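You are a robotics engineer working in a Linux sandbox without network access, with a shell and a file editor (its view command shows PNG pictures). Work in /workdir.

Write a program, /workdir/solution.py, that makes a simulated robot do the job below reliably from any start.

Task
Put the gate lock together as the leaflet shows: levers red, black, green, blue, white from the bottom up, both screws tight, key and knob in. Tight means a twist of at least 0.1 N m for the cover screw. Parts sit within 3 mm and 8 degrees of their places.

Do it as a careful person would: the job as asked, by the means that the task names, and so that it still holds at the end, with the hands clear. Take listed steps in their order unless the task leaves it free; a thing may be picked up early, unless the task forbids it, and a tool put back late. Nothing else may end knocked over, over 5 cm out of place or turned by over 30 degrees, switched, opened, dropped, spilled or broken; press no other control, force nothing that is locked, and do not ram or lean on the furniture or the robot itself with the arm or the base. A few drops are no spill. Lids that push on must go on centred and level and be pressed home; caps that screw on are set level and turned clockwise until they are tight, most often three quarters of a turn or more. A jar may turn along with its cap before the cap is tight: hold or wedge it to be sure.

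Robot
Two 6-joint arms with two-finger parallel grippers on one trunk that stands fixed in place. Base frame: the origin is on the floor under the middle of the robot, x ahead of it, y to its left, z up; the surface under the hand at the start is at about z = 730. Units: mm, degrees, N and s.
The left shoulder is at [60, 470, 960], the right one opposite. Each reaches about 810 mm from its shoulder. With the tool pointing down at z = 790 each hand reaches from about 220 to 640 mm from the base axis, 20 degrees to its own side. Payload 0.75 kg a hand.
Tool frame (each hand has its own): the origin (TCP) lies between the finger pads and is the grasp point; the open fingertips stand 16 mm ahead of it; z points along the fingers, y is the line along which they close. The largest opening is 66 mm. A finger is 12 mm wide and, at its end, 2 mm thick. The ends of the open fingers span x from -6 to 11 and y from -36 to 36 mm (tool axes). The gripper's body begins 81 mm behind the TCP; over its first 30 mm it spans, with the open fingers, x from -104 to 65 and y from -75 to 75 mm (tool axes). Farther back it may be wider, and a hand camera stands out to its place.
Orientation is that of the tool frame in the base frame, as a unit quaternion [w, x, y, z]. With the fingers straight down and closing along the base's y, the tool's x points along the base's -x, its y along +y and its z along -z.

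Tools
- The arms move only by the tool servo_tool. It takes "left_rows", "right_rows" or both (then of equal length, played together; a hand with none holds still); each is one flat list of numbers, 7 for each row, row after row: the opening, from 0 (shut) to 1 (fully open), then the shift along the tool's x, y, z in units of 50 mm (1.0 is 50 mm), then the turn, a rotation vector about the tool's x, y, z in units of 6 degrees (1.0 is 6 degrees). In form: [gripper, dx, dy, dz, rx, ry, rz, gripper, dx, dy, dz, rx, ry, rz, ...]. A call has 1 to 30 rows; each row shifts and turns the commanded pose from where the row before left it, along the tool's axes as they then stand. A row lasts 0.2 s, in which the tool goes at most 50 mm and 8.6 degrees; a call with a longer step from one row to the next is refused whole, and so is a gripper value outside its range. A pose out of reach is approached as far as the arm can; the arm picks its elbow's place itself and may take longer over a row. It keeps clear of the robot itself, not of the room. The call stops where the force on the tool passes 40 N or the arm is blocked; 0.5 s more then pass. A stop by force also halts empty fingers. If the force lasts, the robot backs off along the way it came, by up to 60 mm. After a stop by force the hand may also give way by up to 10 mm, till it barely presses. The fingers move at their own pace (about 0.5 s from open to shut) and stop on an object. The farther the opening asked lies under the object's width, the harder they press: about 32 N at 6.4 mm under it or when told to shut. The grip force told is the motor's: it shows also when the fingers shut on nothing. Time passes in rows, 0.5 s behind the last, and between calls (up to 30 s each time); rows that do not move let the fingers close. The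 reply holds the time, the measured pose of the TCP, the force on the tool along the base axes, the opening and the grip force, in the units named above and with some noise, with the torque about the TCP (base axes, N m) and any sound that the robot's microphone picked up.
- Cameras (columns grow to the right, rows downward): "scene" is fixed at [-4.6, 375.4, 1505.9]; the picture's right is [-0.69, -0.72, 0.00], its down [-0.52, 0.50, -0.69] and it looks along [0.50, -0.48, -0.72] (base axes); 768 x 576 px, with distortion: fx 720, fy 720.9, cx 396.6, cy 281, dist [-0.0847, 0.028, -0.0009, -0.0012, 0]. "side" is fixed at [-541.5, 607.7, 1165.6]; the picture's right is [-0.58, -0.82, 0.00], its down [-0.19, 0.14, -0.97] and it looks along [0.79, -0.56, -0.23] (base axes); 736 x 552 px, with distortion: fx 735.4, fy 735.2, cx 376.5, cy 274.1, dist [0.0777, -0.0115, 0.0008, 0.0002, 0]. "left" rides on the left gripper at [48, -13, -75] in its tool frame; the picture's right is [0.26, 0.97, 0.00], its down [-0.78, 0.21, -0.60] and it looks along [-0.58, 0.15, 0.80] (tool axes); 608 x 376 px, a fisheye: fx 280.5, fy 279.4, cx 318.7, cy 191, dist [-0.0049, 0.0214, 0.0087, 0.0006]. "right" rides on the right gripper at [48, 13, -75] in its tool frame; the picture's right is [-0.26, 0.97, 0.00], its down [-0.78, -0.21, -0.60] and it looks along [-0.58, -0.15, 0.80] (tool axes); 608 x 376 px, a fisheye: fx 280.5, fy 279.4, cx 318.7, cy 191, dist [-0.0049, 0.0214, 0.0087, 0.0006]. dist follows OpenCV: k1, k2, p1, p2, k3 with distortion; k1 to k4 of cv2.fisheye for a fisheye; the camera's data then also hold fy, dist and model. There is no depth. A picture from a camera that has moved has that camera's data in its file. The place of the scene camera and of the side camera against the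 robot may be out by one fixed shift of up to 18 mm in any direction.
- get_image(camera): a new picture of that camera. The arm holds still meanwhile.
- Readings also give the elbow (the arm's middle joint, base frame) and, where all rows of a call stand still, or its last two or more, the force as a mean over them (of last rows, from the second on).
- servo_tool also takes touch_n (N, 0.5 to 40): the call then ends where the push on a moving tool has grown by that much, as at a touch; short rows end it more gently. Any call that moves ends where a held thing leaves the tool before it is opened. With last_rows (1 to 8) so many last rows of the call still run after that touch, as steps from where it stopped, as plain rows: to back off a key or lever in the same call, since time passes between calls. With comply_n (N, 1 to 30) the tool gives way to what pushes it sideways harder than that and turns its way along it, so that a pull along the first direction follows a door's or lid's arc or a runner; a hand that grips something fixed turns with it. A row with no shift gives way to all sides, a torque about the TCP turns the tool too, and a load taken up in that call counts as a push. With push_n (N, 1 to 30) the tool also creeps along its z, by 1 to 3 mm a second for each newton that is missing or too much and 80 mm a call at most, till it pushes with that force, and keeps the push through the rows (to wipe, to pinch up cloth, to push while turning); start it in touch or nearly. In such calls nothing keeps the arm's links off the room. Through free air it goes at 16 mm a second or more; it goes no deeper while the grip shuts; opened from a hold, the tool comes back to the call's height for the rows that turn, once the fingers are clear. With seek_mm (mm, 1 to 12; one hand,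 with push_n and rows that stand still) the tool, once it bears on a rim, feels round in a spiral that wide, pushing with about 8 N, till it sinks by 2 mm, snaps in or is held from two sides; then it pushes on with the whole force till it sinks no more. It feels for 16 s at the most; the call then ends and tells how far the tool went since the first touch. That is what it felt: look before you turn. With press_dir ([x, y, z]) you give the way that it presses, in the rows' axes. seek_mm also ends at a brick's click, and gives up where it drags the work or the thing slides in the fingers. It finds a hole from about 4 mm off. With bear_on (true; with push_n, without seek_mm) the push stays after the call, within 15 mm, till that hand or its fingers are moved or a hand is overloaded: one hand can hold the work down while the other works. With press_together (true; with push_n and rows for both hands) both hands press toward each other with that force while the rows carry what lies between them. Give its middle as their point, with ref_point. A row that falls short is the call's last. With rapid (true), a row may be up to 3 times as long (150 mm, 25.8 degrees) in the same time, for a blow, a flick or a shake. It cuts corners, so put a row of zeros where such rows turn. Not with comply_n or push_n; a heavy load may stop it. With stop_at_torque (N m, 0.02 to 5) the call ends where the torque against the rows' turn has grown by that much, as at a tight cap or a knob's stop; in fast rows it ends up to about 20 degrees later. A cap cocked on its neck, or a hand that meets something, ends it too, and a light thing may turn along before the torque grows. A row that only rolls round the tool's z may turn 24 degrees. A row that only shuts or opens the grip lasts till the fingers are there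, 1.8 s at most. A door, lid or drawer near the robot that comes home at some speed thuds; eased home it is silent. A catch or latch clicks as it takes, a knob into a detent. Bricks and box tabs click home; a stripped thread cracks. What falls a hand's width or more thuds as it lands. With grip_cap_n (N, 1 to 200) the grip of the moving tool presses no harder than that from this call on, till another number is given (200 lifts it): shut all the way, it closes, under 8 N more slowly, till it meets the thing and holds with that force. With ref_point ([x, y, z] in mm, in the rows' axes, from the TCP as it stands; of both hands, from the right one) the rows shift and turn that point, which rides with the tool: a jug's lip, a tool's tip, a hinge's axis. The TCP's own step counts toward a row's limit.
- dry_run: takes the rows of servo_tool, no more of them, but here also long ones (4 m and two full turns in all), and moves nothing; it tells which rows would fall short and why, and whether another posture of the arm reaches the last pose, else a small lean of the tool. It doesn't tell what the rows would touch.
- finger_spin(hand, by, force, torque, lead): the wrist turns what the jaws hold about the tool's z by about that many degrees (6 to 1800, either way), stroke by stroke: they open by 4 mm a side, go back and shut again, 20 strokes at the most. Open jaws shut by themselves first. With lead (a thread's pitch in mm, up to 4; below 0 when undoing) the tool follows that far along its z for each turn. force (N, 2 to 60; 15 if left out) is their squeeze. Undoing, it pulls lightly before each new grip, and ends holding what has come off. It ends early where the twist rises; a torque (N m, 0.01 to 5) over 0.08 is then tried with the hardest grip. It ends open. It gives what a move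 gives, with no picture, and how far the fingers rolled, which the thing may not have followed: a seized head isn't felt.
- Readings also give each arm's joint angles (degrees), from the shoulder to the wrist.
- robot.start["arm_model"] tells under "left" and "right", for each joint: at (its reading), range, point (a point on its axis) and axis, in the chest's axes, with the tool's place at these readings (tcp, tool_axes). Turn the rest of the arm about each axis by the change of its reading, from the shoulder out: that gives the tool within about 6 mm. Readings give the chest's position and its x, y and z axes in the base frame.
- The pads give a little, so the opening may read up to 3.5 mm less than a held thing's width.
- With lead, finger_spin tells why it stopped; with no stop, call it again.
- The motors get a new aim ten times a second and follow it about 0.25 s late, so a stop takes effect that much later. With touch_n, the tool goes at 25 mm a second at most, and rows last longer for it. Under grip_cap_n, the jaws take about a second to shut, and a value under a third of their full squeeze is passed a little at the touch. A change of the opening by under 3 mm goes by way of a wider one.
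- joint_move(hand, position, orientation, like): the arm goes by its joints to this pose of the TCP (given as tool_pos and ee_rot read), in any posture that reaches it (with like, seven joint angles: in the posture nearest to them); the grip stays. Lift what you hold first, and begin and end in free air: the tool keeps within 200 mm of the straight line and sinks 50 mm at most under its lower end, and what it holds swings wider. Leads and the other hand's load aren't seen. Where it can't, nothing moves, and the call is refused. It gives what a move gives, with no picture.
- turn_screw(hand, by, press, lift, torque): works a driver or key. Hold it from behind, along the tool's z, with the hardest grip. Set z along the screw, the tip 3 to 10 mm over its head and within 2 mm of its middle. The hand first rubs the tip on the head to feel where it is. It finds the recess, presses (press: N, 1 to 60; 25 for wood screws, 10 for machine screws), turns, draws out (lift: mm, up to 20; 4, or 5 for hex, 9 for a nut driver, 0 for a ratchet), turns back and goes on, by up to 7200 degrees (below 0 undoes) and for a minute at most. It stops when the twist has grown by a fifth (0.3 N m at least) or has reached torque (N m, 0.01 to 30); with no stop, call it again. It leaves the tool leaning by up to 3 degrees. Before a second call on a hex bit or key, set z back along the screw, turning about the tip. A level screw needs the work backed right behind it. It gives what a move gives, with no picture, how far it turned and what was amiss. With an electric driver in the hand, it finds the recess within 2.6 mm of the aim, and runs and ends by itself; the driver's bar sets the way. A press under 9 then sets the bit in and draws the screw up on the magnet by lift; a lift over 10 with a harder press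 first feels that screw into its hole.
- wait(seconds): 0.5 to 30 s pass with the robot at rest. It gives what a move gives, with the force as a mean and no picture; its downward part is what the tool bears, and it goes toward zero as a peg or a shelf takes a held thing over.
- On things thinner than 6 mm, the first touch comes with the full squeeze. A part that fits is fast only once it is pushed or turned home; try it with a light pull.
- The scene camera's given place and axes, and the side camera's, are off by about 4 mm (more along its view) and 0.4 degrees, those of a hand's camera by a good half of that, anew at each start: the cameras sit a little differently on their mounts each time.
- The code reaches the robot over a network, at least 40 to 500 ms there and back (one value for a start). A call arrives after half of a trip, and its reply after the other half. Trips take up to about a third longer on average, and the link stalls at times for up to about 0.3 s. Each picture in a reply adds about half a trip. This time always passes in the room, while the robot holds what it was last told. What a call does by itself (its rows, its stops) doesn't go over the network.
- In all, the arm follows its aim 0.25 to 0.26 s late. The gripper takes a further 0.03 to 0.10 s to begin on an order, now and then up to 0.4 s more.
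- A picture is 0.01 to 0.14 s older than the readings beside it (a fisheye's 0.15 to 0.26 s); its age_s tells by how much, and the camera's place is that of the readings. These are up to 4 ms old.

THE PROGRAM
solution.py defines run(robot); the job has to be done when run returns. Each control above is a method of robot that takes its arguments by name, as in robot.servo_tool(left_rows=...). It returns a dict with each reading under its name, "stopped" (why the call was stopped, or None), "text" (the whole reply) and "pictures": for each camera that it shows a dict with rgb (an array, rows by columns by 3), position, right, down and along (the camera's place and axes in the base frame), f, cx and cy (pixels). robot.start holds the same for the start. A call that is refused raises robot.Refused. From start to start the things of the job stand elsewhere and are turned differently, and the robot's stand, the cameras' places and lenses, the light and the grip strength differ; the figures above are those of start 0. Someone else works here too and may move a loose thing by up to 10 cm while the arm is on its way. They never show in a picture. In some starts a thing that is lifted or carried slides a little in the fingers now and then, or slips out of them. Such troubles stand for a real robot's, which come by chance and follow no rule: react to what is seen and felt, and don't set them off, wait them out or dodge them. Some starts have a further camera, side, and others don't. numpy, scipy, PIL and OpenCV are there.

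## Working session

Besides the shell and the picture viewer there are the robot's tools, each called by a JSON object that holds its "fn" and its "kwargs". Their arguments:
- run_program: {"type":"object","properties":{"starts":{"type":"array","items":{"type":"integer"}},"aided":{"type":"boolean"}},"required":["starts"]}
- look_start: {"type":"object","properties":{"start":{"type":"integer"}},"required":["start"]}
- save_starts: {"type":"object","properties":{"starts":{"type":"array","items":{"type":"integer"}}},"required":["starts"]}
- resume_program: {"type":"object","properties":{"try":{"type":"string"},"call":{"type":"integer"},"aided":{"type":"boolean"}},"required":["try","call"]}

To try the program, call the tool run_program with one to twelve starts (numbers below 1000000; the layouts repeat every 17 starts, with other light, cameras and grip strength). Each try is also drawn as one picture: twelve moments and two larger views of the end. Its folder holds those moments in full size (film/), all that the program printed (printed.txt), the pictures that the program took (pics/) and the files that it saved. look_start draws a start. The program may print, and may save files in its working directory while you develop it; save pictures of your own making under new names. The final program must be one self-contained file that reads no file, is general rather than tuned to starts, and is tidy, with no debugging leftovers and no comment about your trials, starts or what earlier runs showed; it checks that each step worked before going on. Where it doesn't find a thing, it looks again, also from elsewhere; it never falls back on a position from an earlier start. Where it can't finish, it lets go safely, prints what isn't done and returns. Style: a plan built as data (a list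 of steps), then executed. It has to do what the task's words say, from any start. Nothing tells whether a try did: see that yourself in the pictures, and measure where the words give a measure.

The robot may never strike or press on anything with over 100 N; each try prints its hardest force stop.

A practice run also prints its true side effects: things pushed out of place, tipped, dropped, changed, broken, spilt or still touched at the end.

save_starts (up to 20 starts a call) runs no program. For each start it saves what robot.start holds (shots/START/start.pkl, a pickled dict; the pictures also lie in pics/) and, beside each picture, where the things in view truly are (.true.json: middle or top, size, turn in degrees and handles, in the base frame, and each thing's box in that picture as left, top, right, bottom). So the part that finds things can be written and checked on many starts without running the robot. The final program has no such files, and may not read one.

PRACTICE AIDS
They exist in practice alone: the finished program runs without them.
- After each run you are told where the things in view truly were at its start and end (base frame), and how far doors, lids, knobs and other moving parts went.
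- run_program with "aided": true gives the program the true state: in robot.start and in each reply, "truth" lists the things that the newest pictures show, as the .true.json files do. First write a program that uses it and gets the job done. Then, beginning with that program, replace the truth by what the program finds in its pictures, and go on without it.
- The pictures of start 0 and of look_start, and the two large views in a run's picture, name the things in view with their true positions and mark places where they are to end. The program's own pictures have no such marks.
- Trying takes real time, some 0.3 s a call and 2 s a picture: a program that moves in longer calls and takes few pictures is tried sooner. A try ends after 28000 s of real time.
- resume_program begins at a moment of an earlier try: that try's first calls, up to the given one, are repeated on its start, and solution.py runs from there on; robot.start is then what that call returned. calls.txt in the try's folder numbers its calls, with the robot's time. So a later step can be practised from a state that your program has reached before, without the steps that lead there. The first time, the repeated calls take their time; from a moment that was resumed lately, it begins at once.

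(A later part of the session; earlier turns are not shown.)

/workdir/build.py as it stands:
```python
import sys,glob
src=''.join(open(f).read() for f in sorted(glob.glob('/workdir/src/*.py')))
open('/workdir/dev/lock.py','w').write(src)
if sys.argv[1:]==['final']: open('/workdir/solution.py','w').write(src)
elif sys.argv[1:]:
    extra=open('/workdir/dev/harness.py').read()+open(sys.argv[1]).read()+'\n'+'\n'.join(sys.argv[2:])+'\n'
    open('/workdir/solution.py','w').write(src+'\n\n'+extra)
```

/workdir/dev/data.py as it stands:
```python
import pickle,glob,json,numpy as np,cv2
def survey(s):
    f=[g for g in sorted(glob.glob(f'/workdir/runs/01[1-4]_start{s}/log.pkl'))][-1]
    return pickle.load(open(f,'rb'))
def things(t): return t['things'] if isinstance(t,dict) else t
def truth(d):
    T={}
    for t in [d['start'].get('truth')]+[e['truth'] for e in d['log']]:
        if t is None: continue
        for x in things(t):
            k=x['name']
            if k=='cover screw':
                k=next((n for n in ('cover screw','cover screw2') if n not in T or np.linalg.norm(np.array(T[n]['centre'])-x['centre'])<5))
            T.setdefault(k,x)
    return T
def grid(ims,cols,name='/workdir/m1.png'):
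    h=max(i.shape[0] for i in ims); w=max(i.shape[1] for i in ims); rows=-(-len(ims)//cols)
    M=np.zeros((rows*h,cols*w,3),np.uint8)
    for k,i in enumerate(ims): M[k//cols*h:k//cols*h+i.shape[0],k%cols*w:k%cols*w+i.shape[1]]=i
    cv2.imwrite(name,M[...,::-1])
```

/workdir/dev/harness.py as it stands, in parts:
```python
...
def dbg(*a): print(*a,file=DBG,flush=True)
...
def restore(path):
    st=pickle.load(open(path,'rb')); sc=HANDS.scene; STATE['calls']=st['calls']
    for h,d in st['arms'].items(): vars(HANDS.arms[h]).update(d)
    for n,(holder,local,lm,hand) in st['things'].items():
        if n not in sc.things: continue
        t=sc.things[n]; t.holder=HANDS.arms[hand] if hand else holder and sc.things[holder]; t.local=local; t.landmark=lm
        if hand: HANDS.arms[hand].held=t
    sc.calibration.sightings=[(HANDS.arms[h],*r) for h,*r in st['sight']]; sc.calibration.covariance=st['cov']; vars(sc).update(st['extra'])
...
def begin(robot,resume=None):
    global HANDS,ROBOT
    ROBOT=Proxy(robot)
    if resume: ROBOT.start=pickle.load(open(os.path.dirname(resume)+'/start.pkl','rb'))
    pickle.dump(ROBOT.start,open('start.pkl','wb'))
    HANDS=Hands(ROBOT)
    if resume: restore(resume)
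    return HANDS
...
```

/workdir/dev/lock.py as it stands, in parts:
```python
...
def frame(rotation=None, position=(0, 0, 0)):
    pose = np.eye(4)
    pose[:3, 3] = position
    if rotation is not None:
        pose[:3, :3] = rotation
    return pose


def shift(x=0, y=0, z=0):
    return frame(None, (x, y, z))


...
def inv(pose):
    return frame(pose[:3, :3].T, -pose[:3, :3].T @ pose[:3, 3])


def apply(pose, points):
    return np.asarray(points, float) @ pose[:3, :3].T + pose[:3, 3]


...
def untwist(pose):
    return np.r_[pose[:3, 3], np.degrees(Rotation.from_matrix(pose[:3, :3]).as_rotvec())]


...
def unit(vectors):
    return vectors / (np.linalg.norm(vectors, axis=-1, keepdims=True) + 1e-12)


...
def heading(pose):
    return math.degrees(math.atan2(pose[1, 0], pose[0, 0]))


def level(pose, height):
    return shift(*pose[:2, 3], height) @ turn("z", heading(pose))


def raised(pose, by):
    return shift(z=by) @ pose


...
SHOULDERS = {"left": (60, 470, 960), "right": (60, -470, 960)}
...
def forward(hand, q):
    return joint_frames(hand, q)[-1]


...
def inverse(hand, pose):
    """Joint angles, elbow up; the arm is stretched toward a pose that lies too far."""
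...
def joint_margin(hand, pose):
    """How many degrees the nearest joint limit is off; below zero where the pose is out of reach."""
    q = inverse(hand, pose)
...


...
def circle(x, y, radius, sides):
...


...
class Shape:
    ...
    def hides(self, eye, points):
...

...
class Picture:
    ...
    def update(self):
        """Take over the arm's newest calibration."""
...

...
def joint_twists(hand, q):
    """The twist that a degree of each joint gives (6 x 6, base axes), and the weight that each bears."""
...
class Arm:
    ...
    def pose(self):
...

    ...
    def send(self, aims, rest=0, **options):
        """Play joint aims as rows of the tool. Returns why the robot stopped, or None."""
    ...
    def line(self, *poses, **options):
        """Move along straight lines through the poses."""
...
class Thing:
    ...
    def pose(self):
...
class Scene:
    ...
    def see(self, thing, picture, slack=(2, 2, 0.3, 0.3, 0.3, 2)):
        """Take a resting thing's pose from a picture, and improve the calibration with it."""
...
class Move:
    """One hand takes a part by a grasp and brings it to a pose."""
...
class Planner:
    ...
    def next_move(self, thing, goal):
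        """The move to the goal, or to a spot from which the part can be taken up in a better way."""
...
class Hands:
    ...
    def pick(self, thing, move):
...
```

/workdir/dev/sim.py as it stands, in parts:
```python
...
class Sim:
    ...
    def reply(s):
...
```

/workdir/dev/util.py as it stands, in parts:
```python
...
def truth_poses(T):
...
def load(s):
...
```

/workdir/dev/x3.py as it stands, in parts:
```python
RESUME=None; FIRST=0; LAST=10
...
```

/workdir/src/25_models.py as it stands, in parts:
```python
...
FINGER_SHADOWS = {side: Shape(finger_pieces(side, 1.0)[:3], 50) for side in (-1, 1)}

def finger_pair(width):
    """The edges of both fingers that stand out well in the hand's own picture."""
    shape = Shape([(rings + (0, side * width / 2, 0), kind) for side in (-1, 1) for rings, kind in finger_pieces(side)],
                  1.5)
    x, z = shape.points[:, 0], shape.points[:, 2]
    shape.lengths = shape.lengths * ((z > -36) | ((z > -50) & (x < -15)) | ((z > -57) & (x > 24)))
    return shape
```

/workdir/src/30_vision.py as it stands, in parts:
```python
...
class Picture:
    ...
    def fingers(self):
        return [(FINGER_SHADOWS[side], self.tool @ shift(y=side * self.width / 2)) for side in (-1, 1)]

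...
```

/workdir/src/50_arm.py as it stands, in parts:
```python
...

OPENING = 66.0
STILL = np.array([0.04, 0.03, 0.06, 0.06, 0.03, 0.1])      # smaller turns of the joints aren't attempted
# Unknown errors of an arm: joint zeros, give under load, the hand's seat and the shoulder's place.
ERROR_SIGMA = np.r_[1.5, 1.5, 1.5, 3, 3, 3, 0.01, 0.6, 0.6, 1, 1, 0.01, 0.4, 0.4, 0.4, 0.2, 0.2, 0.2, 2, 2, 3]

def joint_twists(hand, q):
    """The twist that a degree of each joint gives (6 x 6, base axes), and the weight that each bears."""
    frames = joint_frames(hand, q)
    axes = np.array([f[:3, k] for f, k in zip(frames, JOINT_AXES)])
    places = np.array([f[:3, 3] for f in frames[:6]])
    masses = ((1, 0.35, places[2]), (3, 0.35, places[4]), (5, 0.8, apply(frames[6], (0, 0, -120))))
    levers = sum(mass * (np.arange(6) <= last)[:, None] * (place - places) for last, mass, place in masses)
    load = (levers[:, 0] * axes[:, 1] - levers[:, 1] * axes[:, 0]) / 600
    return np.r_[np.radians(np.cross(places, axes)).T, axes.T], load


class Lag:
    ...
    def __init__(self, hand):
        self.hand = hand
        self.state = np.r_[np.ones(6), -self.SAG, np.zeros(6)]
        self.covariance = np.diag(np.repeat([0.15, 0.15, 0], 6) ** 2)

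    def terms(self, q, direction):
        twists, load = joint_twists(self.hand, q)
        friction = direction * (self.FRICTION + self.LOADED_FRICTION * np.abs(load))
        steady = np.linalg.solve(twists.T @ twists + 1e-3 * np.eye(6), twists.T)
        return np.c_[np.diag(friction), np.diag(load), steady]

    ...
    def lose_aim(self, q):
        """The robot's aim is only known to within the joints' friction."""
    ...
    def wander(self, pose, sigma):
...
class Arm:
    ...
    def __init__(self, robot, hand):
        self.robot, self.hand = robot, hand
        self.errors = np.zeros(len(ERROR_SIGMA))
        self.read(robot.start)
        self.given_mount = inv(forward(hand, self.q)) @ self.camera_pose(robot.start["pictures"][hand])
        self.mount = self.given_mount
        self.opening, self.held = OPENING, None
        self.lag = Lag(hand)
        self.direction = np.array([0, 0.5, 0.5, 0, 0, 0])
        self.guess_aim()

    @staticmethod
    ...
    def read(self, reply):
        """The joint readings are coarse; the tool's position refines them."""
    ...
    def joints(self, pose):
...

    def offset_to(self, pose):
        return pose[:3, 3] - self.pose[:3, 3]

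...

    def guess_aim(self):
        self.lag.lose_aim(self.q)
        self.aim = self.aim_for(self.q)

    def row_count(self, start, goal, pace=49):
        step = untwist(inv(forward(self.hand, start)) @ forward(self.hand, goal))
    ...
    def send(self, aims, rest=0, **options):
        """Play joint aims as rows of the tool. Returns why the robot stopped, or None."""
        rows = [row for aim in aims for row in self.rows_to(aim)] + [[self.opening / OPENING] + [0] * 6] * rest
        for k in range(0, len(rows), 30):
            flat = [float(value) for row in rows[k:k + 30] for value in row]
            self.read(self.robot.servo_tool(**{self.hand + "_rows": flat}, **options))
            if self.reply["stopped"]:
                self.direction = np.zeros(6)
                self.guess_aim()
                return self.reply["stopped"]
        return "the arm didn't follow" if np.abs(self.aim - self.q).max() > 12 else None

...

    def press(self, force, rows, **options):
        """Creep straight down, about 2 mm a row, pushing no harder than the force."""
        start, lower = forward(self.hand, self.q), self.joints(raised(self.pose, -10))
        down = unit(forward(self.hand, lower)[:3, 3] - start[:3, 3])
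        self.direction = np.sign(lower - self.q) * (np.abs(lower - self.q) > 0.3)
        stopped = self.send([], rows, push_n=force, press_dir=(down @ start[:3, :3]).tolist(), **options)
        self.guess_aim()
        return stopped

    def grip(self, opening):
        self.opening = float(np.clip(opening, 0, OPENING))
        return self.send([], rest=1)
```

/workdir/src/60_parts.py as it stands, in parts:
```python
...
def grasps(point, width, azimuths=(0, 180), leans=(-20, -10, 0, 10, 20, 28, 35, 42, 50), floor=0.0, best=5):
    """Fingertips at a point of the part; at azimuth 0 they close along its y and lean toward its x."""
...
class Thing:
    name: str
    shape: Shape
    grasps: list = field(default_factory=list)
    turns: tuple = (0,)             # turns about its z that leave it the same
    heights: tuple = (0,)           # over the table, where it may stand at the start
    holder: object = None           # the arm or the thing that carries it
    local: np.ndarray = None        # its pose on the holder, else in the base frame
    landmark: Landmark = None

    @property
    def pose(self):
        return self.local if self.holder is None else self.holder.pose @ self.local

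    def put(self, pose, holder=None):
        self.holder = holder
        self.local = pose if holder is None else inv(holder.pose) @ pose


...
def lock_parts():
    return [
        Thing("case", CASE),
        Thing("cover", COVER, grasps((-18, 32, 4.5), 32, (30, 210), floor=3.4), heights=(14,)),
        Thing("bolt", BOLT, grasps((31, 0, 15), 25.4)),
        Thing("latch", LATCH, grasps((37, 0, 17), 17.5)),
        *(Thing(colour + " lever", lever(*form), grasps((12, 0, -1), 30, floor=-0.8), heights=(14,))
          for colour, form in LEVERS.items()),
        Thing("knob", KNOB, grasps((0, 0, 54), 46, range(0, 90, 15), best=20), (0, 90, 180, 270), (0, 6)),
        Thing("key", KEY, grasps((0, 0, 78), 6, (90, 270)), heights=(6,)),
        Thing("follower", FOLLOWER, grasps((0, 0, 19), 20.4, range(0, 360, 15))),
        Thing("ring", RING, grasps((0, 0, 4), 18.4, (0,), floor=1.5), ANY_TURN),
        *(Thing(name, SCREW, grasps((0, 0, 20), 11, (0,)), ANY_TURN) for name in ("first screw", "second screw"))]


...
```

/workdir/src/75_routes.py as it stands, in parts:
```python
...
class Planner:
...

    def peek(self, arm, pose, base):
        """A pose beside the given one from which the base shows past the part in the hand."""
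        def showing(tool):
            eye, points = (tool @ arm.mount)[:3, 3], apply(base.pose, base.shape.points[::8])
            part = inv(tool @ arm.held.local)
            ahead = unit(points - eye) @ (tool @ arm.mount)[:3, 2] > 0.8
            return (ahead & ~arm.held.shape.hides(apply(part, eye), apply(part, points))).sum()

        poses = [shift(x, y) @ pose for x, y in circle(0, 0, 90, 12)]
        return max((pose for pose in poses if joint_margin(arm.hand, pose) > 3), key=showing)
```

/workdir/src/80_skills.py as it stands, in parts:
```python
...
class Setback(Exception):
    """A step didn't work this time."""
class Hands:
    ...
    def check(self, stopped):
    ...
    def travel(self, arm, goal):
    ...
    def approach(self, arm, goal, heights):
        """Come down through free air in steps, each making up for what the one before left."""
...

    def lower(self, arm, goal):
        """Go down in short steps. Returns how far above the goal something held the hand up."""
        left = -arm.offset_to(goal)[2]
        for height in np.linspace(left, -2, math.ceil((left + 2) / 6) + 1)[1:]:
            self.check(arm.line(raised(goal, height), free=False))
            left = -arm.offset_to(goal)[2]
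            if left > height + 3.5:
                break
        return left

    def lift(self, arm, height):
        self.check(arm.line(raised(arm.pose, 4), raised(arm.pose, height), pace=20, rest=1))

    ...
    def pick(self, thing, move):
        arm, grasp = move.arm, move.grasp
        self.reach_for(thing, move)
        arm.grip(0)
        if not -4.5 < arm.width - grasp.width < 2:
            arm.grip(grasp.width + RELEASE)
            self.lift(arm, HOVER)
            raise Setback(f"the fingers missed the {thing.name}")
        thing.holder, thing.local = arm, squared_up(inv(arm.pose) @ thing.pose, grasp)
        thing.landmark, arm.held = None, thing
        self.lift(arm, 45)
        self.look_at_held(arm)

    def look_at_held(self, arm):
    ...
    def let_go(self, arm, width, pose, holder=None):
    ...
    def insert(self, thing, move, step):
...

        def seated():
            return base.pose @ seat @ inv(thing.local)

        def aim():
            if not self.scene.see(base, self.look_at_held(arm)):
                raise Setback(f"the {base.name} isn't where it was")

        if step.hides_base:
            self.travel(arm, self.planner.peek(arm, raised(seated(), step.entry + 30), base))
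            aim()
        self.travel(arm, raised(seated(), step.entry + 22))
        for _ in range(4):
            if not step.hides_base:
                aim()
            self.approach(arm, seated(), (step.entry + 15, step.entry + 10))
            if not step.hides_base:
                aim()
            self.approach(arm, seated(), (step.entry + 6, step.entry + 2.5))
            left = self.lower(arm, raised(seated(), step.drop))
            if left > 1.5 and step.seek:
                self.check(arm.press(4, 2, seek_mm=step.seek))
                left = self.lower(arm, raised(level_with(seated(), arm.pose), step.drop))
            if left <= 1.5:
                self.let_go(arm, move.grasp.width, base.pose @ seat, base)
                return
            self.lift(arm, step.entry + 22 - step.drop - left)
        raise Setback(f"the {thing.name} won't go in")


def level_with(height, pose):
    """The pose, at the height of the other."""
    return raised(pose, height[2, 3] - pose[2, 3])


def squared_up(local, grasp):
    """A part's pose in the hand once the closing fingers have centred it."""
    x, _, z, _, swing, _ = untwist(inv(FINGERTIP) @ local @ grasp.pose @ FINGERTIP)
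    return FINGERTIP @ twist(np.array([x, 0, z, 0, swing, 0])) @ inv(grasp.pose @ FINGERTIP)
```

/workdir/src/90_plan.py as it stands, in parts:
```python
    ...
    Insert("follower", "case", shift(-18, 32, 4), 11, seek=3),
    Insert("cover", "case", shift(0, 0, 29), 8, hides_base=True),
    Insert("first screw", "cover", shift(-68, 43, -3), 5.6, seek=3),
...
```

```bash
cd /workdir/dev; export OMP_NUM_THREADS=1; python3 - <<'EOF'
from util import *
for s in range(17):
    T=truth_poses(truth(survey(s))); c=apply(T['cover'][1],(-18,32,0)); k=apply(T['case'][1],(-18,32,0))
    d=lambda p,h: int(np.linalg.norm((p-SHOULDERS[h])[:2]))
    print(s,'cover',c[:2].round(),int(heading(T['cover'][1])),'R',d(c,'right'),'L',d(c,'left'),' case',k[:2].round(),int(heading(T['case'][1])),'R',d(k,'right'),'L',d(k,'left'))
EOF
cd ..; cat > dev/x5.py <<'EOF'
def main(robot):
    H=begin(robot,RESUME); STATE['log']=True
    t=H.scene.things['cover']; m=H.planner.next_move(t,H.scene.things['case'].pose@shift(0,0,29)); H.pick(t,m); a=m.arm
    a.line(raised(a.pose,70),free=False); R=frame(a.pose[:3,:3])
    def show(tag): dbg(tag,'r',round(np.linalg.norm((a.pose[:3,3]-SHOULDERS['right'])[:2])),'z',round(a.pose[2,3],1),a.q[1:5],'lag',a.aim-a.q,a.force,'load',joint_twists('right',a.q)[1][1].round(2),a.reply['stopped'])
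    for r in (450,500,525,540,555,570,585):
        G=shift(60+r*math.cos(.25),-470+r*math.sin(.25),880)@R
        a.line(G,free=False); a.line(raised(G,-30),free=False); show('down')
        for k in range(3):
            aim=a.aim+np.array([0,-3,0,0,3,0]); 
            if a.send([aim]): show(' stop'); break
            show(' up')
            if a.aim[1]-a.q[1]>-4 and k: break
    a.line(shift(60+450*math.cos(.25),-470+450*math.sin(.25),900)@R,free=False); show('back')
EOF
python3 build.py dev/x5.py "RESUME='/workdir/runs/022_start1/ck9.pkl'"
```

```text
0 cover [ 581. -338.] -88 R 537 L 961  case [498. -86.] -89 R 581 L 707
1 cover [ 547. -287.] -88 R 520 L 900  case [439. -44.] -86 R 570 L 638
2 cover [ 509. -481.] 89 R 448 L 1051  case [ 482. -226.] -85 R 487 L 814
3 cover [ 463. -516.] 85 R 405 L 1065  case [ 432. -205.] -100 R 456 L 770
4 cover [ 547. -345.] -90 R 502 L 949  case [472.   5.] -85 R 628 L 621
5 cover [ 464. -408.] 77 R 408 L 966  case [ 428. -112.] -86 R 513 L 688
6 cover [ 544. -263.] 2 R 526 L 878  case [464. -69.] -100 R 569 L 673
7 cover [ 536. -414.] 91 R 479 L 1003  case [473. -74.] -81 R 571 L 683
8 cover [ 641. -383.] -88 R 587 L 1032  case [ 519. -138.] -87 R 566 L 762
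9 cover [ 573. -400.] -63 R 518 L 1010  case [ 448. -187.] -90 R 480 L 763
10 cover [ 551. -370.] -88 R 501 L 973  case [ 419. -125.] -94 R 497 L 695
11 cover [ 505. -342.] -92 R 462 L 925  case [446. -87.] -88 R 544 L 677
12 cover [ 529. -385.] 97 R 477 L 975  case [471. -80.] -90 R 566 L 686
13 cover [ 613. -370.] -99 R 562 L 1006  case [ 469. -101.] -70 R 550 L 702
14 cover [ 585. -327.] -81 R 543 L 954  case [446. -43.] -90 R 575 L 642
15 cover [ 505. -379.] 80 R 454 L 958  case [470. -82.] -77 R 564 L 687
16 cover [ 553. -482.] 1 R 493 L 1072  case [ 477. -213.] -91 R 490 L 800
```

{"fn": "resume_program", "kwargs": {"try": "022_start1", "call": 68, "aided": true}}

```text
start 1: the program ran to its end; ended at 157 s after 40 calls; force stops 1, the hardest at 40 N; side effects: lk cover is still touched; picture: runs/023_start1/film.png
truly, at the start (base frame, mm): lock case middle [408.0, -64.0, 748.0], turned -86.0 degrees; dead bolt middle [362.0, -250.0, 742.0], turned 89.0 degrees; brass ward ring middle [570.0, 152.0, 734.0], turned 164.0 degrees; red-marked lock lever middle [447.0, 190.0, 746.0], turned -90.0 degrees; black-marked lock lever middle [293.0, 190.0, 746.0], turned -90.0 degrees; green-marked lock lever middle [500.0, 190.0, 746.0], turned -90.0 degrees; blue-marked lock lever middle [345.0, 190.0, 746.0], turned -90.0 degrees; white-marked lock lever middle [394.0, 190.0, 746.0], turned -90.0 degrees; bevelled latch middle [275.0, -320.0, 742.0], turned 64.0 degrees; brass follower middle [427.0, 281.0, 743.0], turned 91.0 degrees; lock cover plate middle [516.0, -306.0, 751.0], turned -88.0 degrees; gate key middle [527.0, -33.0, 779.0], turned -92.0 degrees; brass door knob middle [556.0, -80.0, 767.0], turned 178.0 degrees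; cover screw middle [269.0, 35.0, 742.0], turned -116.0 degrees; cover screw middle [254.0, 125.0, 742.0], turned -74.0 degrees; cross screwdriver middle [250.0, -108.0, 745.0], turned -95.0 degrees
truly, at the end (base frame, mm): lock case middle [411.0, -66.0, 748.0], turned -87.0 degrees; dead bolt middle [362.0, -250.0, 742.0], turned 89.0 degrees; brass ward ring middle [375.0, -70.0, 738.0], turned 90.0 degrees; red-marked lock lever middle [447.0, 190.0, 746.0], turned -90.0 degrees; black-marked lock lever middle [293.0, 190.0, 746.0], turned -90.0 degrees; green-marked lock lever middle [500.0, 190.0, 746.0], turned -90.0 degrees; blue-marked lock lever middle [345.0, 190.0, 746.0], turned -90.0 degrees; white-marked lock lever middle [394.0, 190.0, 746.0], turned -90.0 degrees; bevelled latch middle [275.0, -320.0, 742.0], turned 64.0 degrees; brass follower middle [442.0, -44.0, 747.0], turned -87.0 degrees; lock cover plate middle [525.0, -360.0, 755.0], turned -89.0 degrees; gate key middle [527.0, -33.0, 779.0], turned -92.0 degrees; brass door knob middle [556.0, -80.0, 767.0], turned 178.0 degrees; cover screw middle [269.0, 35.0, 742.0], turned -116.0 degrees; cover screw middle [254.0, 125.0, 742.0], turned -74.0 degrees; cover rest middle [490.0, -311.0, 737.0], turned -91.0 degrees
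cpu 1
```

```bash
cd /workdir; cat $(ls -d runs/* | tail -1)/dbg.txt | cut -c1-330
```

```text
  move ('right', 0, np.float64(2.5), True, array([409.09, -64.95, 759.36]))
   #0 c71 COVER 0.67/918 [-0.54 -0.42 -0.51  0.12  0.24 -0.04]
  approach 5 [ 2.06 -0.23 -0.32] [-0.19 -0.08  0.26]
  reach [ 0.15  0.05 -1.12]
  grip right 0 -> 31.2 32.8
   #1 c78 COVER 0.62/809 [ 0.01 -0.33  0.44 -0.09 -0.28  0.12]
   #2 c78 COVER 0.62/807 [ 0.01 -0.34  0.44 -0.09 -0.29  0.12]
down r 448 z 848.3 [27.76 92.23  1.59 61.44] lag [ 0.5  -0.17 -0.54 -0.37  0.01  0.56] [ 1.1  0.4 -3.7] load 0.98 None
 up r 440 z 855.0 [26.95 92.22  1.6  64.13] lag [ 0.49 -2.36 -0.53 -0.37  0.31  0.46] [ 2.   1.2 -7.3] load 0.97 None
 up r 434 z 877.4 [24.09 92.23  1.58 67.22] lag [ 0.42 -2.5  -0.54 -0.36  0.22  0.26] [ 0.4  0.1 -7.1] load 0.95 None
down r 500 z 849.6 [37.01 75.45  1.48 69.28] lag [ 0.03 -0.66  0.49 -0.27 -0.92 -0.01] [-0.1 -0.4 -4.5] load 1.1 None
 up r 492 z 855.2 [36.13 75.92  1.5  71.14] lag [ 0.08 -2.78  0.03 -0.29  0.21 -0.01] [ 4.7  0.7 -6.3] load 1.09 None
 up r 485 z 879.6 [33.3  76.02  1.48 74.26] lag [ 0.14 -2.94 -0.07 -0.27  0.1  -0.01] [ 3.2 -0.2 -7.1] load 1.07 None
down r 526 z 847.2 [42.48 65.83  1.39 73.44] lag [ 0.21 -1.08  0.78 -0.1  -0.82  0.12] [ 1.   0.6 -4.3] load 1.16 None
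 up r 518 z 855.9 [41.41 66.12  1.41 75.86] lag [ 0.15 -3.02  0.49 -0.12 -0.23  0.02] [ 5.5  1.5 -6.5] load 1.15 None
 up r 511 z 884.8 [38.14 66.34  1.39 78.87] lag [ 0.1  -2.75  0.27 -0.1  -0.25 -0.18] [ 4.4  0.7 -6.3] load 1.13 None
down r 540 z 850.8 [45.35 59.73  1.4  76.55] lag [-0.03 -0.57  0.51 -0.11 -0.96 -0.07] [ 1.1 -0.2 -4.1] load 1.19 None
 up r 532 z 856.9 [44.38 60.38  1.41 78.49] lag [ 0.04 -2.6  -0.14 -0.12  0.1   0.03] [ 5.5  1.8 -5.5] load 1.18 None
 up r 526 z 883.9 [41.46 60.48  1.41 81.2 ] lag [ 0.05 -2.68 -0.25 -0.12  0.39  0.03] [ 6.2  1.9 -4.6] load 1.17 None
down r 554 z 847.9 [49.19 53.03  1.5  79.39] lag [-0.03 -0.59 -0.07 -0.22 -0.36 -0.15] [ 1.   0.2 -3.8] load 1.22 None
 up r 546 z 854.3 [48.22 53.64  1.49 81.48] lag [-0.11 -2.63 -0.68 -0.21  0.54 -0.15] [ 7.7  2.1 -5.2] load 1.22 None
 up r 539 z 883.2 [45.04 54.03  1.49 84.36] lag [-0.11 -2.44 -1.07 -0.21  0.66 -0.15] [ 4.8  1.1 -6.1] load 1.2 None
down r 570 z 846.0 [54.11 43.93  1.38 83.63] lag [-0.19 -0.97  0.28 -0.1  -0.42 -0.23] [ 0.3  0.  -5.2] load 1.26 None
 up r 561 z 846.5 [53.88 44.33  1.39 85.85] lag [-0.22 -3.75 -0.13 -0.11  0.37 -0.23] [10.1  1.9 -6.8] load 1.26 None
 up r 549 z 847.9 [53.8  44.45  1.38 89.21] lag [-0.18 -6.67 -0.24 -0.1   0.   -0.23] [ 14.    3.6 -10.1] load 1.25 None
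  !! servo_tool 104 stopped in row 1 (right hand): the arm was blocked; the commanded pose is now the measured one ["right joints allow a turn about the tool's z of: [100.0, -240.0]", 'stops so far: 1', 'stopped in row 1 (right hand): the arm was blocked; the commanded pose is now the measured one']
 stop r 540 z 848.2 [53.75 44.72  1.38 91.35] lag [ 0.   -1.5  -0.35  0.    0.02  0.  ] [-3.3 -0.2 -4. ] load 1.24 stopped in row 1 (right hand): the arm was blocked; the commanded pose is now the measured one
down r 582 z 831.4 [61.84 31.61  1.29 89.65] lag [-0.12 -5.32  1.64  0.17 -1.08 -0.16] [12.1  3.  -7.7] load 1.3 None
  !! servo_tool 107 stopped in row 1 (right hand): the arm was blocked; the commanded pose is now the measured one ["right joints allow a turn about the tool's z of: [100.0, -240.0]", 'stops so far: 2', 'stopped in row 1 (right hand): the arm was blocked; the commanded pose is now the measured one']
 stop r 567 z 818.7 [61.87 34.2   1.3  90.82] lag [ 0.   -1.55 -0.35  0.    0.01  0.  ] [-7.  -2.  -5.1] load 1.29 stopped in row 1 (right hand): the arm was blocked; the commanded pose is now the measured one
  !! servo_tool 108 stopped in row 3 (right hand): the force on the tool passed its limit at 40 N (the readings are from after the stop); the commanded pose is now the measured one ["right joints allow a turn about the tool's z of: [100.0, -240.0]", 'stops so far: 3, the hardest at 40 N', 'stopped in row 3 (right hand): the forc
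back r 516 z 760.5 [57.3  55.62  1.31 80.27] lag [ 0.   -1.46 -0.32  0.    0.02  0.  ] [-4.8 -1.4 -6.1] load 1.22 stopped in row 3 (right hand): the force on the tool passed its limit at 40 N (the readings are from after the stop); the commanded pose is now the measured one
```

```bash
cd /workdir; grep -n "STEP\|lower\|grip" runs/016_start1/dbg.txt | head -24 | cut -c1-120; python3 - <<'EOF'
p='/workdir/src/50_arm.py'; s=open(p).read()
s=s.replace('''def joint_twists(hand, q):
    """The twist that a degree of each joint gives (6 x 6, base axes), and the weight that each bears."""''','''NO_PAYLOAD = 0.0, (0, 0, 0)


def joint_twists(hand, q, payload=NO_PAYLOAD):
    """The twist that a degree of each joint gives (6 x 6, base axes), and the load that each bears.

    The payload is a mass in kg and its place in the tool's axes.
    """''')
s=s.replace("masses = ((1, 0.35, places[2]), (3, 0.35, places[4]), (5, 0.8, apply(frames[6], (0, 0, -120))))","masses = ((1, 0.35, places[2]), (3, 0.35, places[4]), (5, 0.8, apply(frames[6], (0, 0, -120))),\n              (5, payload[0], apply(frames[6], payload[1])))")
s=s.replace('''        self.hand = hand
        self.state = np.r_[np.ones(6), -self.SAG''','''        self.hand, self.payload = hand, NO_PAYLOAD
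        self.state = np.r_[np.ones(6), -self.SAG''')
s=s.replace('''        twists, load = joint_twists(self.hand, q)
        friction =''','''        twists, load = joint_twists(self.hand, q, self.payload)
        friction =''')
s=s.replace('''    def grip(self, opening):''','''    def hold(self, thing):
        self.held = thing
        self.lag.payload = NO_PAYLOAD if thing is None else thing.payload(thing.local)

    def grip(self, opening):''')
open(p,'w').write(s)
p='/workdir/src/60_parts.py'; s=open(p).read()
s=s.replace('''    holder: object = None ''','''    mass: float = 0.0
    centre: tuple = (0, 0, 0)       # of its mass
    holder: object = None ''')
s=s.replace('''    def put(self, pose, holder=None):''','''    def payload(self, in_hand):
        return self.mass, apply(in_hand, self.centre)

    def put(self, pose, holder=None):''')
s=s.replace("(30, 210), floor=3.4), heights=(14,))","(30, 210), floor=3.4), heights=(14,), mass=0.45)")
open(p,'w').write(s)
p='/workdir/src/80_skills.py'; s=open(p).read()
s=s.replace("        thing.landmark, arm.held = None, thing\n","        thing.landmark = None\n        arm.hold(thing)\n").replace("        arm.held = None\n","        arm.hold(None)\n")
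open(p,'w').write(s)
p='/workdir/dev/harness.py'; s=open(p).read()
s=s.replace("    for h,d in st['arms'].items(): vars(HANDS.arms[h]).update(d)\n","    for h,d in st['arms'].items(): vars(HANDS.arms[h]).update(d); HANDS.arms[h].hold(None)\n").replace("HANDS.arms[hand].held=t","HANDS.arms[hand].hold(t)")
open(p,'w').write(s)
EOF
cat > dev/x5.py <<'EOF'
def main(robot):
    H=begin(robot,RESUME); STATE['log']=True
    t=H.scene.things['cover']; a=H.arms['right']
    for az,lean in ((240,-25),(180,0),(255,-25),(300,0)):
        g=grasps((-18,32,4.5),32,(az,),(lean,),floor=3.2)[0]; dbg('AZ',az,lean,joint_twists('right',a.joints(t.pose@g.pose),t.payload(inv(g.pose)))[1][1])
        P=t.pose.copy(); H.pick(t,Move(a,g,P,P,0)); H.robot.wait(seconds=3); H.look_at_held(a); dbg('tilt',untwist(inv(P)@t.pose),a.force)
        H.approach(a,P@inv(t.local),(20,10)); H.lower(a,P@inv(t.local)); H.let_go(a,32,level(t.pose,P[2,3]))
EOF
python3 build.py dev/x5.py "RESUME='/workdir/runs/022_start1/ck9.pkl'"
```

```text
1:STEP 0 bolt 19 22.6
5:  grip right 0 -> 25.7 33.2
17:  lower [ 3.78  1.86 24.88] [-1.5 -0.5  4.5]
19:  lower [ 5.85  3.29 24.68] [-3.3 -4.4 13.7]
25:  lower [0.95 5.35 1.09] [-5.7 -6.1  9.9]
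26:  grip right 30.4 -> 30.8 0.0
29:STEP 1 ring 54 67.3
33:  grip left 0 -> 17.9 33.3
49:  lower [-0.22 -1.47 -0.62] [-0.3  2.7  1.6]
50:  grip left 23.4 -> 23.4 0.1
53:STEP 2 red lever 79 98.4
57:  grip left 0 -> 28.8 32.5
69:  lower [ 1.21 -1.35 -0.86] [-1.7  2.6  3.5]
70:  grip left 35 -> 34.8 0.1
73:STEP 3 black lever 103 124.6
77:  grip left 0 -> 28.9 33.1
85:  lower [ 0.36 -1.6  15.78] [-4.5  7.   7.1]
87:  lower [-0.23 -1.5   8.05] [-2.2  5.8  6.6]
97:  lower [ 2.11 -2.49  6.62] [-4.7  7.2 11.2]
99:  lower [ 2.47 -3.26  4.27] [-3.1  6.1 17.7]
105:  lower [ 3.63 -2.04 23.76] [-0.6  1.4  6.1]
107:  lower [ 1.87 -2.64 19.96] [-4.3  5.9  7.4]
113:  lower [-15.91  25.75  18.82] [-0.7 -0.2 13.1]
115:  lower [-15.81  25.37  19.02] [-1.9  3.4  8.9]
```

{"fn": "resume_program", "kwargs": {"try": "022_start1", "call": 68, "aided": true}}

```text
start 1: the program ran to its end; ended at 177 s after 47 calls; force stops 0; side effects: lk cover is still touched; picture: runs/024_start1/film.png
truly, at the start (base frame, mm): lock case middle [408.0, -64.0, 748.0], turned -86.0 degrees; dead bolt middle [362.0, -250.0, 742.0], turned 89.0 degrees; brass ward ring middle [570.0, 152.0, 734.0], turned 164.0 degrees; red-marked lock lever middle [447.0, 190.0, 746.0], turned -90.0 degrees; black-marked lock lever middle [293.0, 190.0, 746.0], turned -90.0 degrees; green-marked lock lever middle [500.0, 190.0, 746.0], turned -90.0 degrees; blue-marked lock lever middle [345.0, 190.0, 746.0], turned -90.0 degrees; white-marked lock lever middle [394.0, 190.0, 746.0], turned -90.0 degrees; bevelled latch middle [275.0, -320.0, 742.0], turned 64.0 degrees; brass follower middle [427.0, 281.0, 743.0], turned 91.0 degrees; lock cover plate middle [516.0, -306.0, 751.0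], turned -88.0 degrees; gate key middle [527.0, -33.0, 779.0], turned -92.0 degrees; brass door knob middle [556.0, -80.0, 767.0], turned 178.0 degrees; cover screw middle [269.0, 35.0, 742.0], turned -116.0 degrees; cover screw middle [254.0, 125.0, 742.0], turned -74.0 degrees; cross screwdriver middle [250.0, -108.0, 745.0], turned -95.0 degrees
truly, at the end (base frame, mm): lock case middle [411.0, -66.0, 748.0], turned -87.0 degrees; dead bolt middle [362.0, -250.0, 742.0], turned 89.0 degrees; brass ward ring middle [375.0, -70.0, 738.0], turned 90.0 degrees; red-marked lock lever middle [447.0, 190.0, 746.0], turned -90.0 degrees; black-marked lock lever middle [293.0, 190.0, 746.0], turned -90.0 degrees; green-marked lock lever middle [500.0, 190.0, 746.0], turned -90.0 degrees; blue-marked lock lever middle [345.0, 190.0, 746.0], turned -90.0 degrees; white-marked lock lever middle [394.0, 190.0, 746.0], turned -90.0 degrees; bevelled latch middle [275.0, -320.0, 742.0], turned 64.0 degrees; brass follower middle [442.0, -44.0, 747.0], turned -87.0 degrees; lock cover plate middle [518.0, -305.0, 781.0], turned -94.0 degrees; gate key middle [527.0, -33.0, 779.0], turned -92.0 degrees; brass door knob middle [556.0, -80.0, 767.0], turned 178.0 degrees; cover screw middle [269.0, 35.0, 742.0], turned -116.0 degrees; cover screw middle [254.0, 125.0, 742.0], turned -74.0 degrees; cover rest middle [517.0, -306.0, 737.0], turned -88.0 degrees
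setback the cover doesn't show between the fingers
cpu 3
```

```bash
cd /workdir; cat $(ls -d runs/* | tail -1)/dbg.txt | cut -c1-200
```

```text
AZ 240 -25 1.4153515038521913
   #0 c71 COVER 0.83/966 [-2.16 -1.21  0.04  0.46 -0.01  0.18]
  approach 5 [0.3  0.37 0.02] [-0.06  0.18 -0.09]
  reach [0.88 0.63 0.5 ]
  grip right 0 -> 31.2 32.8
   #1 c78 COVER 0.27/305 [ 1.23 -0.03 -0.2  -0.84  6.8  -0.77]
   #2 c78 COVER 0.75/849 [ 1.89 -0.35  0.61  2.58 17.23 -3.54]
  !! wait 79 None []
   #3 c80 COVER 0.73/839 [ 0.01 -0.   -0.11  0.05  0.09  0.  ]
   #4 c80 COVER 0.73/838 [ 0.01 -0.01 -0.11  0.05  0.09  0.  ]
tilt [ 0.08  3.31 39.52 16.09 -7.53  3.63] [ 0.2 -0.6 -7.9]
  approach 10 [0.12 0.67 0.2 ] [-0.11 -0.13  0.01]
  lower [-0.44 -0.09  0.98] [-3.9 -2.7  3.2]
  grip right 37 -> 37.1 0.0
AZ 180 0 1.518559385401375
   #5 c89 COVER 0.67/793 [-0.6   0.26 -0.01  0.18 -0.48  0.09]
  approach 5 [0.41 0.16 0.48] [ 0.16 -0.   -0.19]
  reach [-0.7  -0.45 -0.31]
  grip right 0 -> 31.4 33.4
   #6 c96 COVER 0.59/679 [ 0.42 -0.05  0.54  0.44 -6.02  0.03]
   #7 c96 COVER 0.59/678 [ 0.42 -0.05  0.54  0.43 -6.03  0.02]
  !! wait 97 None []
   #8 c98 COVER 0.60/684 [-0.02 -0.01  0.03 -0.01 -0.09 -0.02]
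   #9 c98 COVER 0.60/685 [-0.04  0.01  0.02  0.01 -0.07 -0.02]
tilt [-2.72  1.58 43.28  0.73  5.7  -0.35] [ 0.4 -0.1 -8.1]
  approach 10 [-1.62 -0.73 -0.68] [ 0.03  0.16 -0.07]
  lower [ 0.16 -0.18 -0.29] [-4.6 -1.1  0.7]
  grip right 37 -> 37.4 0.0
AZ 255 -25 1.3851051940834227
   #10 c106 COVER 0.83/1069 [-1.12 -1.14 -0.19  0.36  0.07 -0.04]
  approach 5 [-1.69  0.84 -0.44] [ 0.04 -0.38 -0.16]
  reach [-0.23 -0.07  0.7 ]
  grip right 0 -> 31.4 33.3
   #11 c115 COVER 0.35/432 [ 3.11 -0.28 -0.21 -2.43  3.69  3.31]
   #12 c115 COVER 0.36/458 [ 3.35  0.27 -1.46 -0.58 13.35  4.11]
```

```bash
cd /workdir; python3 - <<'EOF'
p='/workdir/src/50_arm.py'; s=open(p).read()
s=s.replace('''        self.direction = np.array([0, 0.5, 0.5, 0, 0, 0])
        self.guess_aim()
''','''        self.guess_aim()
''')
s=s.replace('''    def guess_aim(self):
        self.lag.lose_aim(self.q)
''','''    def guess_aim(self):
        """At the start and after a stop the arm has sunk from its aim until friction holds it."""
        self.direction = np.array([0, 0.9, 0.6, 0, 0, 0])
        self.lag.lose_aim(self.q)
''').replace('''                self.direction = np.zeros(6)
                self.guess_aim()''','''                self.guess_aim()''')
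a=s.index('    def press('); b=s.index('    def hold(')
s=s[:a]+'''    def press(self, force, depth, **options):
        """Creep straight down by at least about this depth, unless a push of this force stops it."""
        start, lower = forward(self.hand, self.q), self.joints(raised(self.pose, -10))
        down = unit(forward(self.hand, lower)[:3, 3] - start[:3, 3])
        stopped = self.send([], int(np.clip(depth / 2.2 + 1.5, 1, 30)), push_n=force,
                            press_dir=(down @ start[:3, :3]).tolist(), **options)
        if not stopped:
            moved = forward(self.hand, self.q)[:3, 3] - start[:3, 3]
            sideways = 2 if "seek_mm" in options else 0.3
            self.aim = inverse(self.hand, shift(*moved) @ forward(self.hand, self.aim))
            self.lag.wander(shift(*start[:3, 3]), (sideways, sideways, 3, 0.05, 0.05, 0.05))
        return stopped

'''+s[b:]
s=s.replace("OPENING = 66.0\n","OPENING = 66.0\nLIFTING_LIMIT = 1.58        # under a greater load the shoulder can hold and lower, but not lift\n")
s=s.replace('''    def offset_to(self, pose):''','''    def load(self, pose, payload):
        return joint_twists(self.hand, self.joints(pose), payload)[1][1]

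    def offset_to(self, pose):''')
open(p,'w').write(s)

p='/workdir/src/60_parts.py'; s=open(p).read()
s=s.replace("(30, 210), floor=3.4)","(210, 30), floor=3.4)")
open(p,'w').write(s)

p='/workdir/src/75_routes.py'; s=open(p).read()
a=s.index('    def peek(')
s=s[:a]+'''    def peek(self, arm, pose, base):
        """A pose beside the given one, no heavier to hold, from which the base shows past the part in the hand."""
        def showing(tool):
            camera, points = tool @ arm.mount, apply(base.pose, base.shape.points[::4])
            x, y, z = apply(inv(camera), points).T
            seen = (np.abs(x) < 1.4 * z) & (np.abs(y) < 0.75 * z)
            for shape, place in [(arm.held.shape, tool @ arm.held.local), *finger_shadows(tool, arm.width)]:
                seen &= ~shape.hides(apply(inv(place), camera[:3, 3]), apply(inv(place), points))
            return seen.sum()

        heaviest = max(LIFTING_LIMIT, arm.load(pose, arm.lag.payload) - 0.03)
        poses = [shift(x, y) @ pose for x, y in circle(0, 0, 110, 16)]
        return max((pose for pose in poses if joint_margin(arm.hand, pose) > 3
                    and arm.load(pose, arm.lag.payload) < heaviest), key=showing)
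'''
open(p,'w').write(s)
p='/workdir/src/25_models.py'; s=open(p).read()
s=s.replace('''def finger_pair(width):''','''def finger_shadows(tool, width):
    return [(FINGER_SHADOWS[side], tool @ shift(y=side * width / 2)) for side in (-1, 1)]


def finger_pair(width):''')
open(p,'w').write(s)
p='/workdir/src/30_vision.py'; s=open(p).read()
s=s.replace("        return [(FINGER_SHADOWS[side], self.tool @ shift(y=side * self.width / 2)) for side in (-1, 1)]","        return finger_shadows(self.tool, self.width)")
open(p,'w').write(s)

p='/workdir/src/80_skills.py'; s=open(p).read()
a=s.index('    def lower('); b=s.index('    def lift(')
s=s[:a]+'''    def lower(self, arm, goal, force=3, **options):
        """Creep down to the goal's height. Returns how far above it something held the hand up."""
        left = -arm.offset_to(goal)[2]
        while left > 0.7:
            self.check(arm.press(force, left, **options))
            left, before = -arm.offset_to(goal)[2], left
            if before - left < 1 or options:
                break
        return left

'''+s[b:]
a=s.index('        if step.hides_base:\n            self.travel'); b=s.index('def squared_up')
s=s[:a]+'''        if step.hides_base:
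            self.travel(arm, self.planner.peek(arm, raised(seated(), step.entry + 30), base))
            aim()
        self.travel(arm, raised(seated(), step.entry + 24))
        for _ in range(4):
            if not step.hides_base:
                aim()
            self.approach(arm, seated(), (step.entry + 17, step.entry + 11))
            if step.hides_base:
                self.scene.see(base, self.look_at_held(arm), (0.7, 0.7, 0.1, 0.1, 0.1, 0.2))
            else:
                aim()
            for height in (8, 5.5, 3):
                self.approach(arm, seated(), [step.entry + height])
                if np.linalg.norm(arm.offset_to(seated())[:2]) < 0.5:
                    break
            goal = raised(seated(), step.drop)
            left = self.lower(arm, goal)
            if left > 2 and step.seek:
                self.lower(arm, goal, 4, seek_mm=step.seek)
                left = self.lower(arm, goal)
            if left <= 2:
                self.let_go(arm, move.grasp.width, base.pose @ seat, base)
                return
            self.lift(arm, step.entry + 24 - step.drop - left)
        raise Setback(f"the {thing.name} won't go in")


'''+s[b:]
open(p,'w').write(s)
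p='/workdir/src/90_plan.py'; s=open(p).read()
s=s.replace("8, hides_base=True","8, seek=3, hides_base=True")
open(p,'w').write(s)
EOF
python3 build.py dev/x3.py "STEPS=[9,10]" "RESUME='/workdir/runs/022_start1/ck9.pkl'"
```

```text
(no output)
```

{"fn": "resume_program", "kwargs": {"try": "022_start1", "call": 68, "aided": true}}

```text
start 1: the program ran to its end; ended at 154 s after 27 calls; force stops 0; side effects: none; picture: runs/025_start1/film.png
truly, at the start (base frame, mm): lock case middle [408.0, -64.0, 748.0], turned -86.0 degrees; dead bolt middle [362.0, -250.0, 742.0], turned 89.0 degrees; brass ward ring middle [570.0, 152.0, 734.0], turned 164.0 degrees; red-marked lock lever middle [447.0, 190.0, 746.0], turned -90.0 degrees; black-marked lock lever middle [293.0, 190.0, 746.0], turned -90.0 degrees; green-marked lock lever middle [500.0, 190.0, 746.0], turned -90.0 degrees; blue-marked lock lever middle [345.0, 190.0, 746.0], turned -90.0 degrees; white-marked lock lever middle [394.0, 190.0, 746.0], turned -90.0 degrees; bevelled latch middle [275.0, -320.0, 742.0], turned 64.0 degrees; brass follower middle [427.0, 281.0, 743.0], turned 91.0 degrees; lock cover plate middle [516.0, -306.0, 751.0], turned -88.0 degrees; gate key middle [527.0, -33.0, 779.0], turned -92.0 degrees; brass door knob middle [556.0, -80.0, 767.0], turned 178.0 degrees; cover screw middle [269.0, 35.0, 742.0], turned -116.0 degrees; cover screw middle [254.0, 125.0, 742.0], turned -74.0 degrees; cross screwdriver middle [250.0, -108.0, 745.0], turned -95.0 degrees
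truly, at the end (base frame, mm): lock case middle [411.0, -66.0, 748.0], turned -87.0 degrees; dead bolt middle [362.0, -250.0, 742.0], turned 89.0 degrees; brass ward ring middle [375.0, -70.0, 738.0], turned 90.0 degrees; red-marked lock lever middle [447.0, 190.0, 746.0], turned -90.0 degrees; black-marked lock lever middle [293.0, 190.0, 746.0], turned -90.0 degrees; green-marked lock lever middle [500.0, 190.0, 746.0], turned -90.0 degrees; blue-marked lock lever middle [345.0, 190.0, 746.0], turned -90.0 degrees; white-marked lock lever middle [394.0, 190.0, 746.0], turned -90.0 degrees; bevelled latch middle [275.0, -320.0, 742.0], turned 64.0 degrees; brass follower middle [441.0, -44.0, 747.0], turned -87.0 degrees; lock cover plate middle [410.0, -67.0, 767.0], turned -87.0 degrees; gate key middle [527.0, -33.0, 779.0], turned -92.0 degrees; brass door knob middle [556.0, -80.0, 767.0], turned 178.0 degrees; cover screw middle [269.0, 35.0, 742.0], turned -116.0 degrees; cover screw middle [254.0, 125.0, 742.0], turned -74.0 degrees; cross screwdriver middle [250.0, -108.0, 745.0], turned -95.0 degrees
9 cover call 68 t 113.6
10 first screw call 92 t 144.5
setback the first screw isn't where it was
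cpu 3
```

```bash
cd /workdir; cat $(ls -d runs/* | tail -1)/dbg.txt | cut -c1-200
```

```text
STEP 9 cover 68 113.6
  move ('right', 0, np.float64(2.5), True, array([409.09, -64.95, 759.36]))
   #0 c71 COVER 0.69/949 [-0.35 -1.11 -0.64  0.11  0.23 -0.06]
  approach 5 [ 1.62 -0.03  0.02] [-0.19  0.09  0.26]
  reach [-0.07 -0.16 -0.75]
  grip right 0 -> 31.3 33.2
   #1 c78 COVER 0.62/807 [ 0.   -0.26  0.24 -0.32 -0.1   0.23]
   #2 c78 COVER 0.62/807 [ 0.   -0.27  0.22 -0.34 -0.1   0.23]
   #3 c80 COVER 0.53/685 [-0.17 -0.16 -0.13 -0.09  0.07  0.12]
   #4 c80 COVER 0.53/685 [-0.2  -0.17 -0.3  -0.22  0.11  0.17]
   #5 c80 CASE 0.78/862 [ 0.26 -1.64  0.31  0.36  0.21  0.01]
  approach 19 [-0.29  0.74 -0.55] [ 0.17  0.02 -0.19]
   #6 c84 COVER 0.58/761 [ 0.35  0.14 -0.13 -0.14 -0.09 -0.14]
   #7 c84 COVER 0.58/758 [ 0.35  0.14 -0.14 -0.14 -0.09 -0.14]
   #8 c84 CASE 0.57/41 [-0.08  0.85 -0.06  0.05  0.04  0.13]
  approach 16 [0.82 2.18 1.49] [-0.16  0.08 -0.08]
  approach 13.5 [1.02 2.28 3.51] [-0.23  0.01 -0.12]
  approach 11 [-1.23 -1.12 -2.  ] [ 0.25 -0.1  -0.15]
  press (3, np.float64(8.997786376758881)) {} [ 0.41  0.56 -8.02] [ 1.2  0.9 -4.2] ['time: 140.3']
  press (3, np.float64(0.9787518335413097)) {} [ 0.1  -0.29 -0.5 ] [ 1.   0.7 -2.6] ['time: 141.2']
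  lower [-0.73 -0.86  0.48] [ 1.   0.7 -2.6]
  grip right 37 -> 37.6 0.1
   #9 c92 COVER 0.64/832 [ 1.02 -1.17  0.41  0.06  0.05 -0.14]
  seated [ 1.02 -1.17  0.41  0.06  0.05 -0.14]
STEP 10 first screw 92 144.5
  move ('left', 10, np.float64(1.6), True, array([446.77,   4.35, 756.87]))
   #10 c95 SCREW 0.40/65 [-0.04  1.33 -0.22  0.18 -0.07 -0.28]
```

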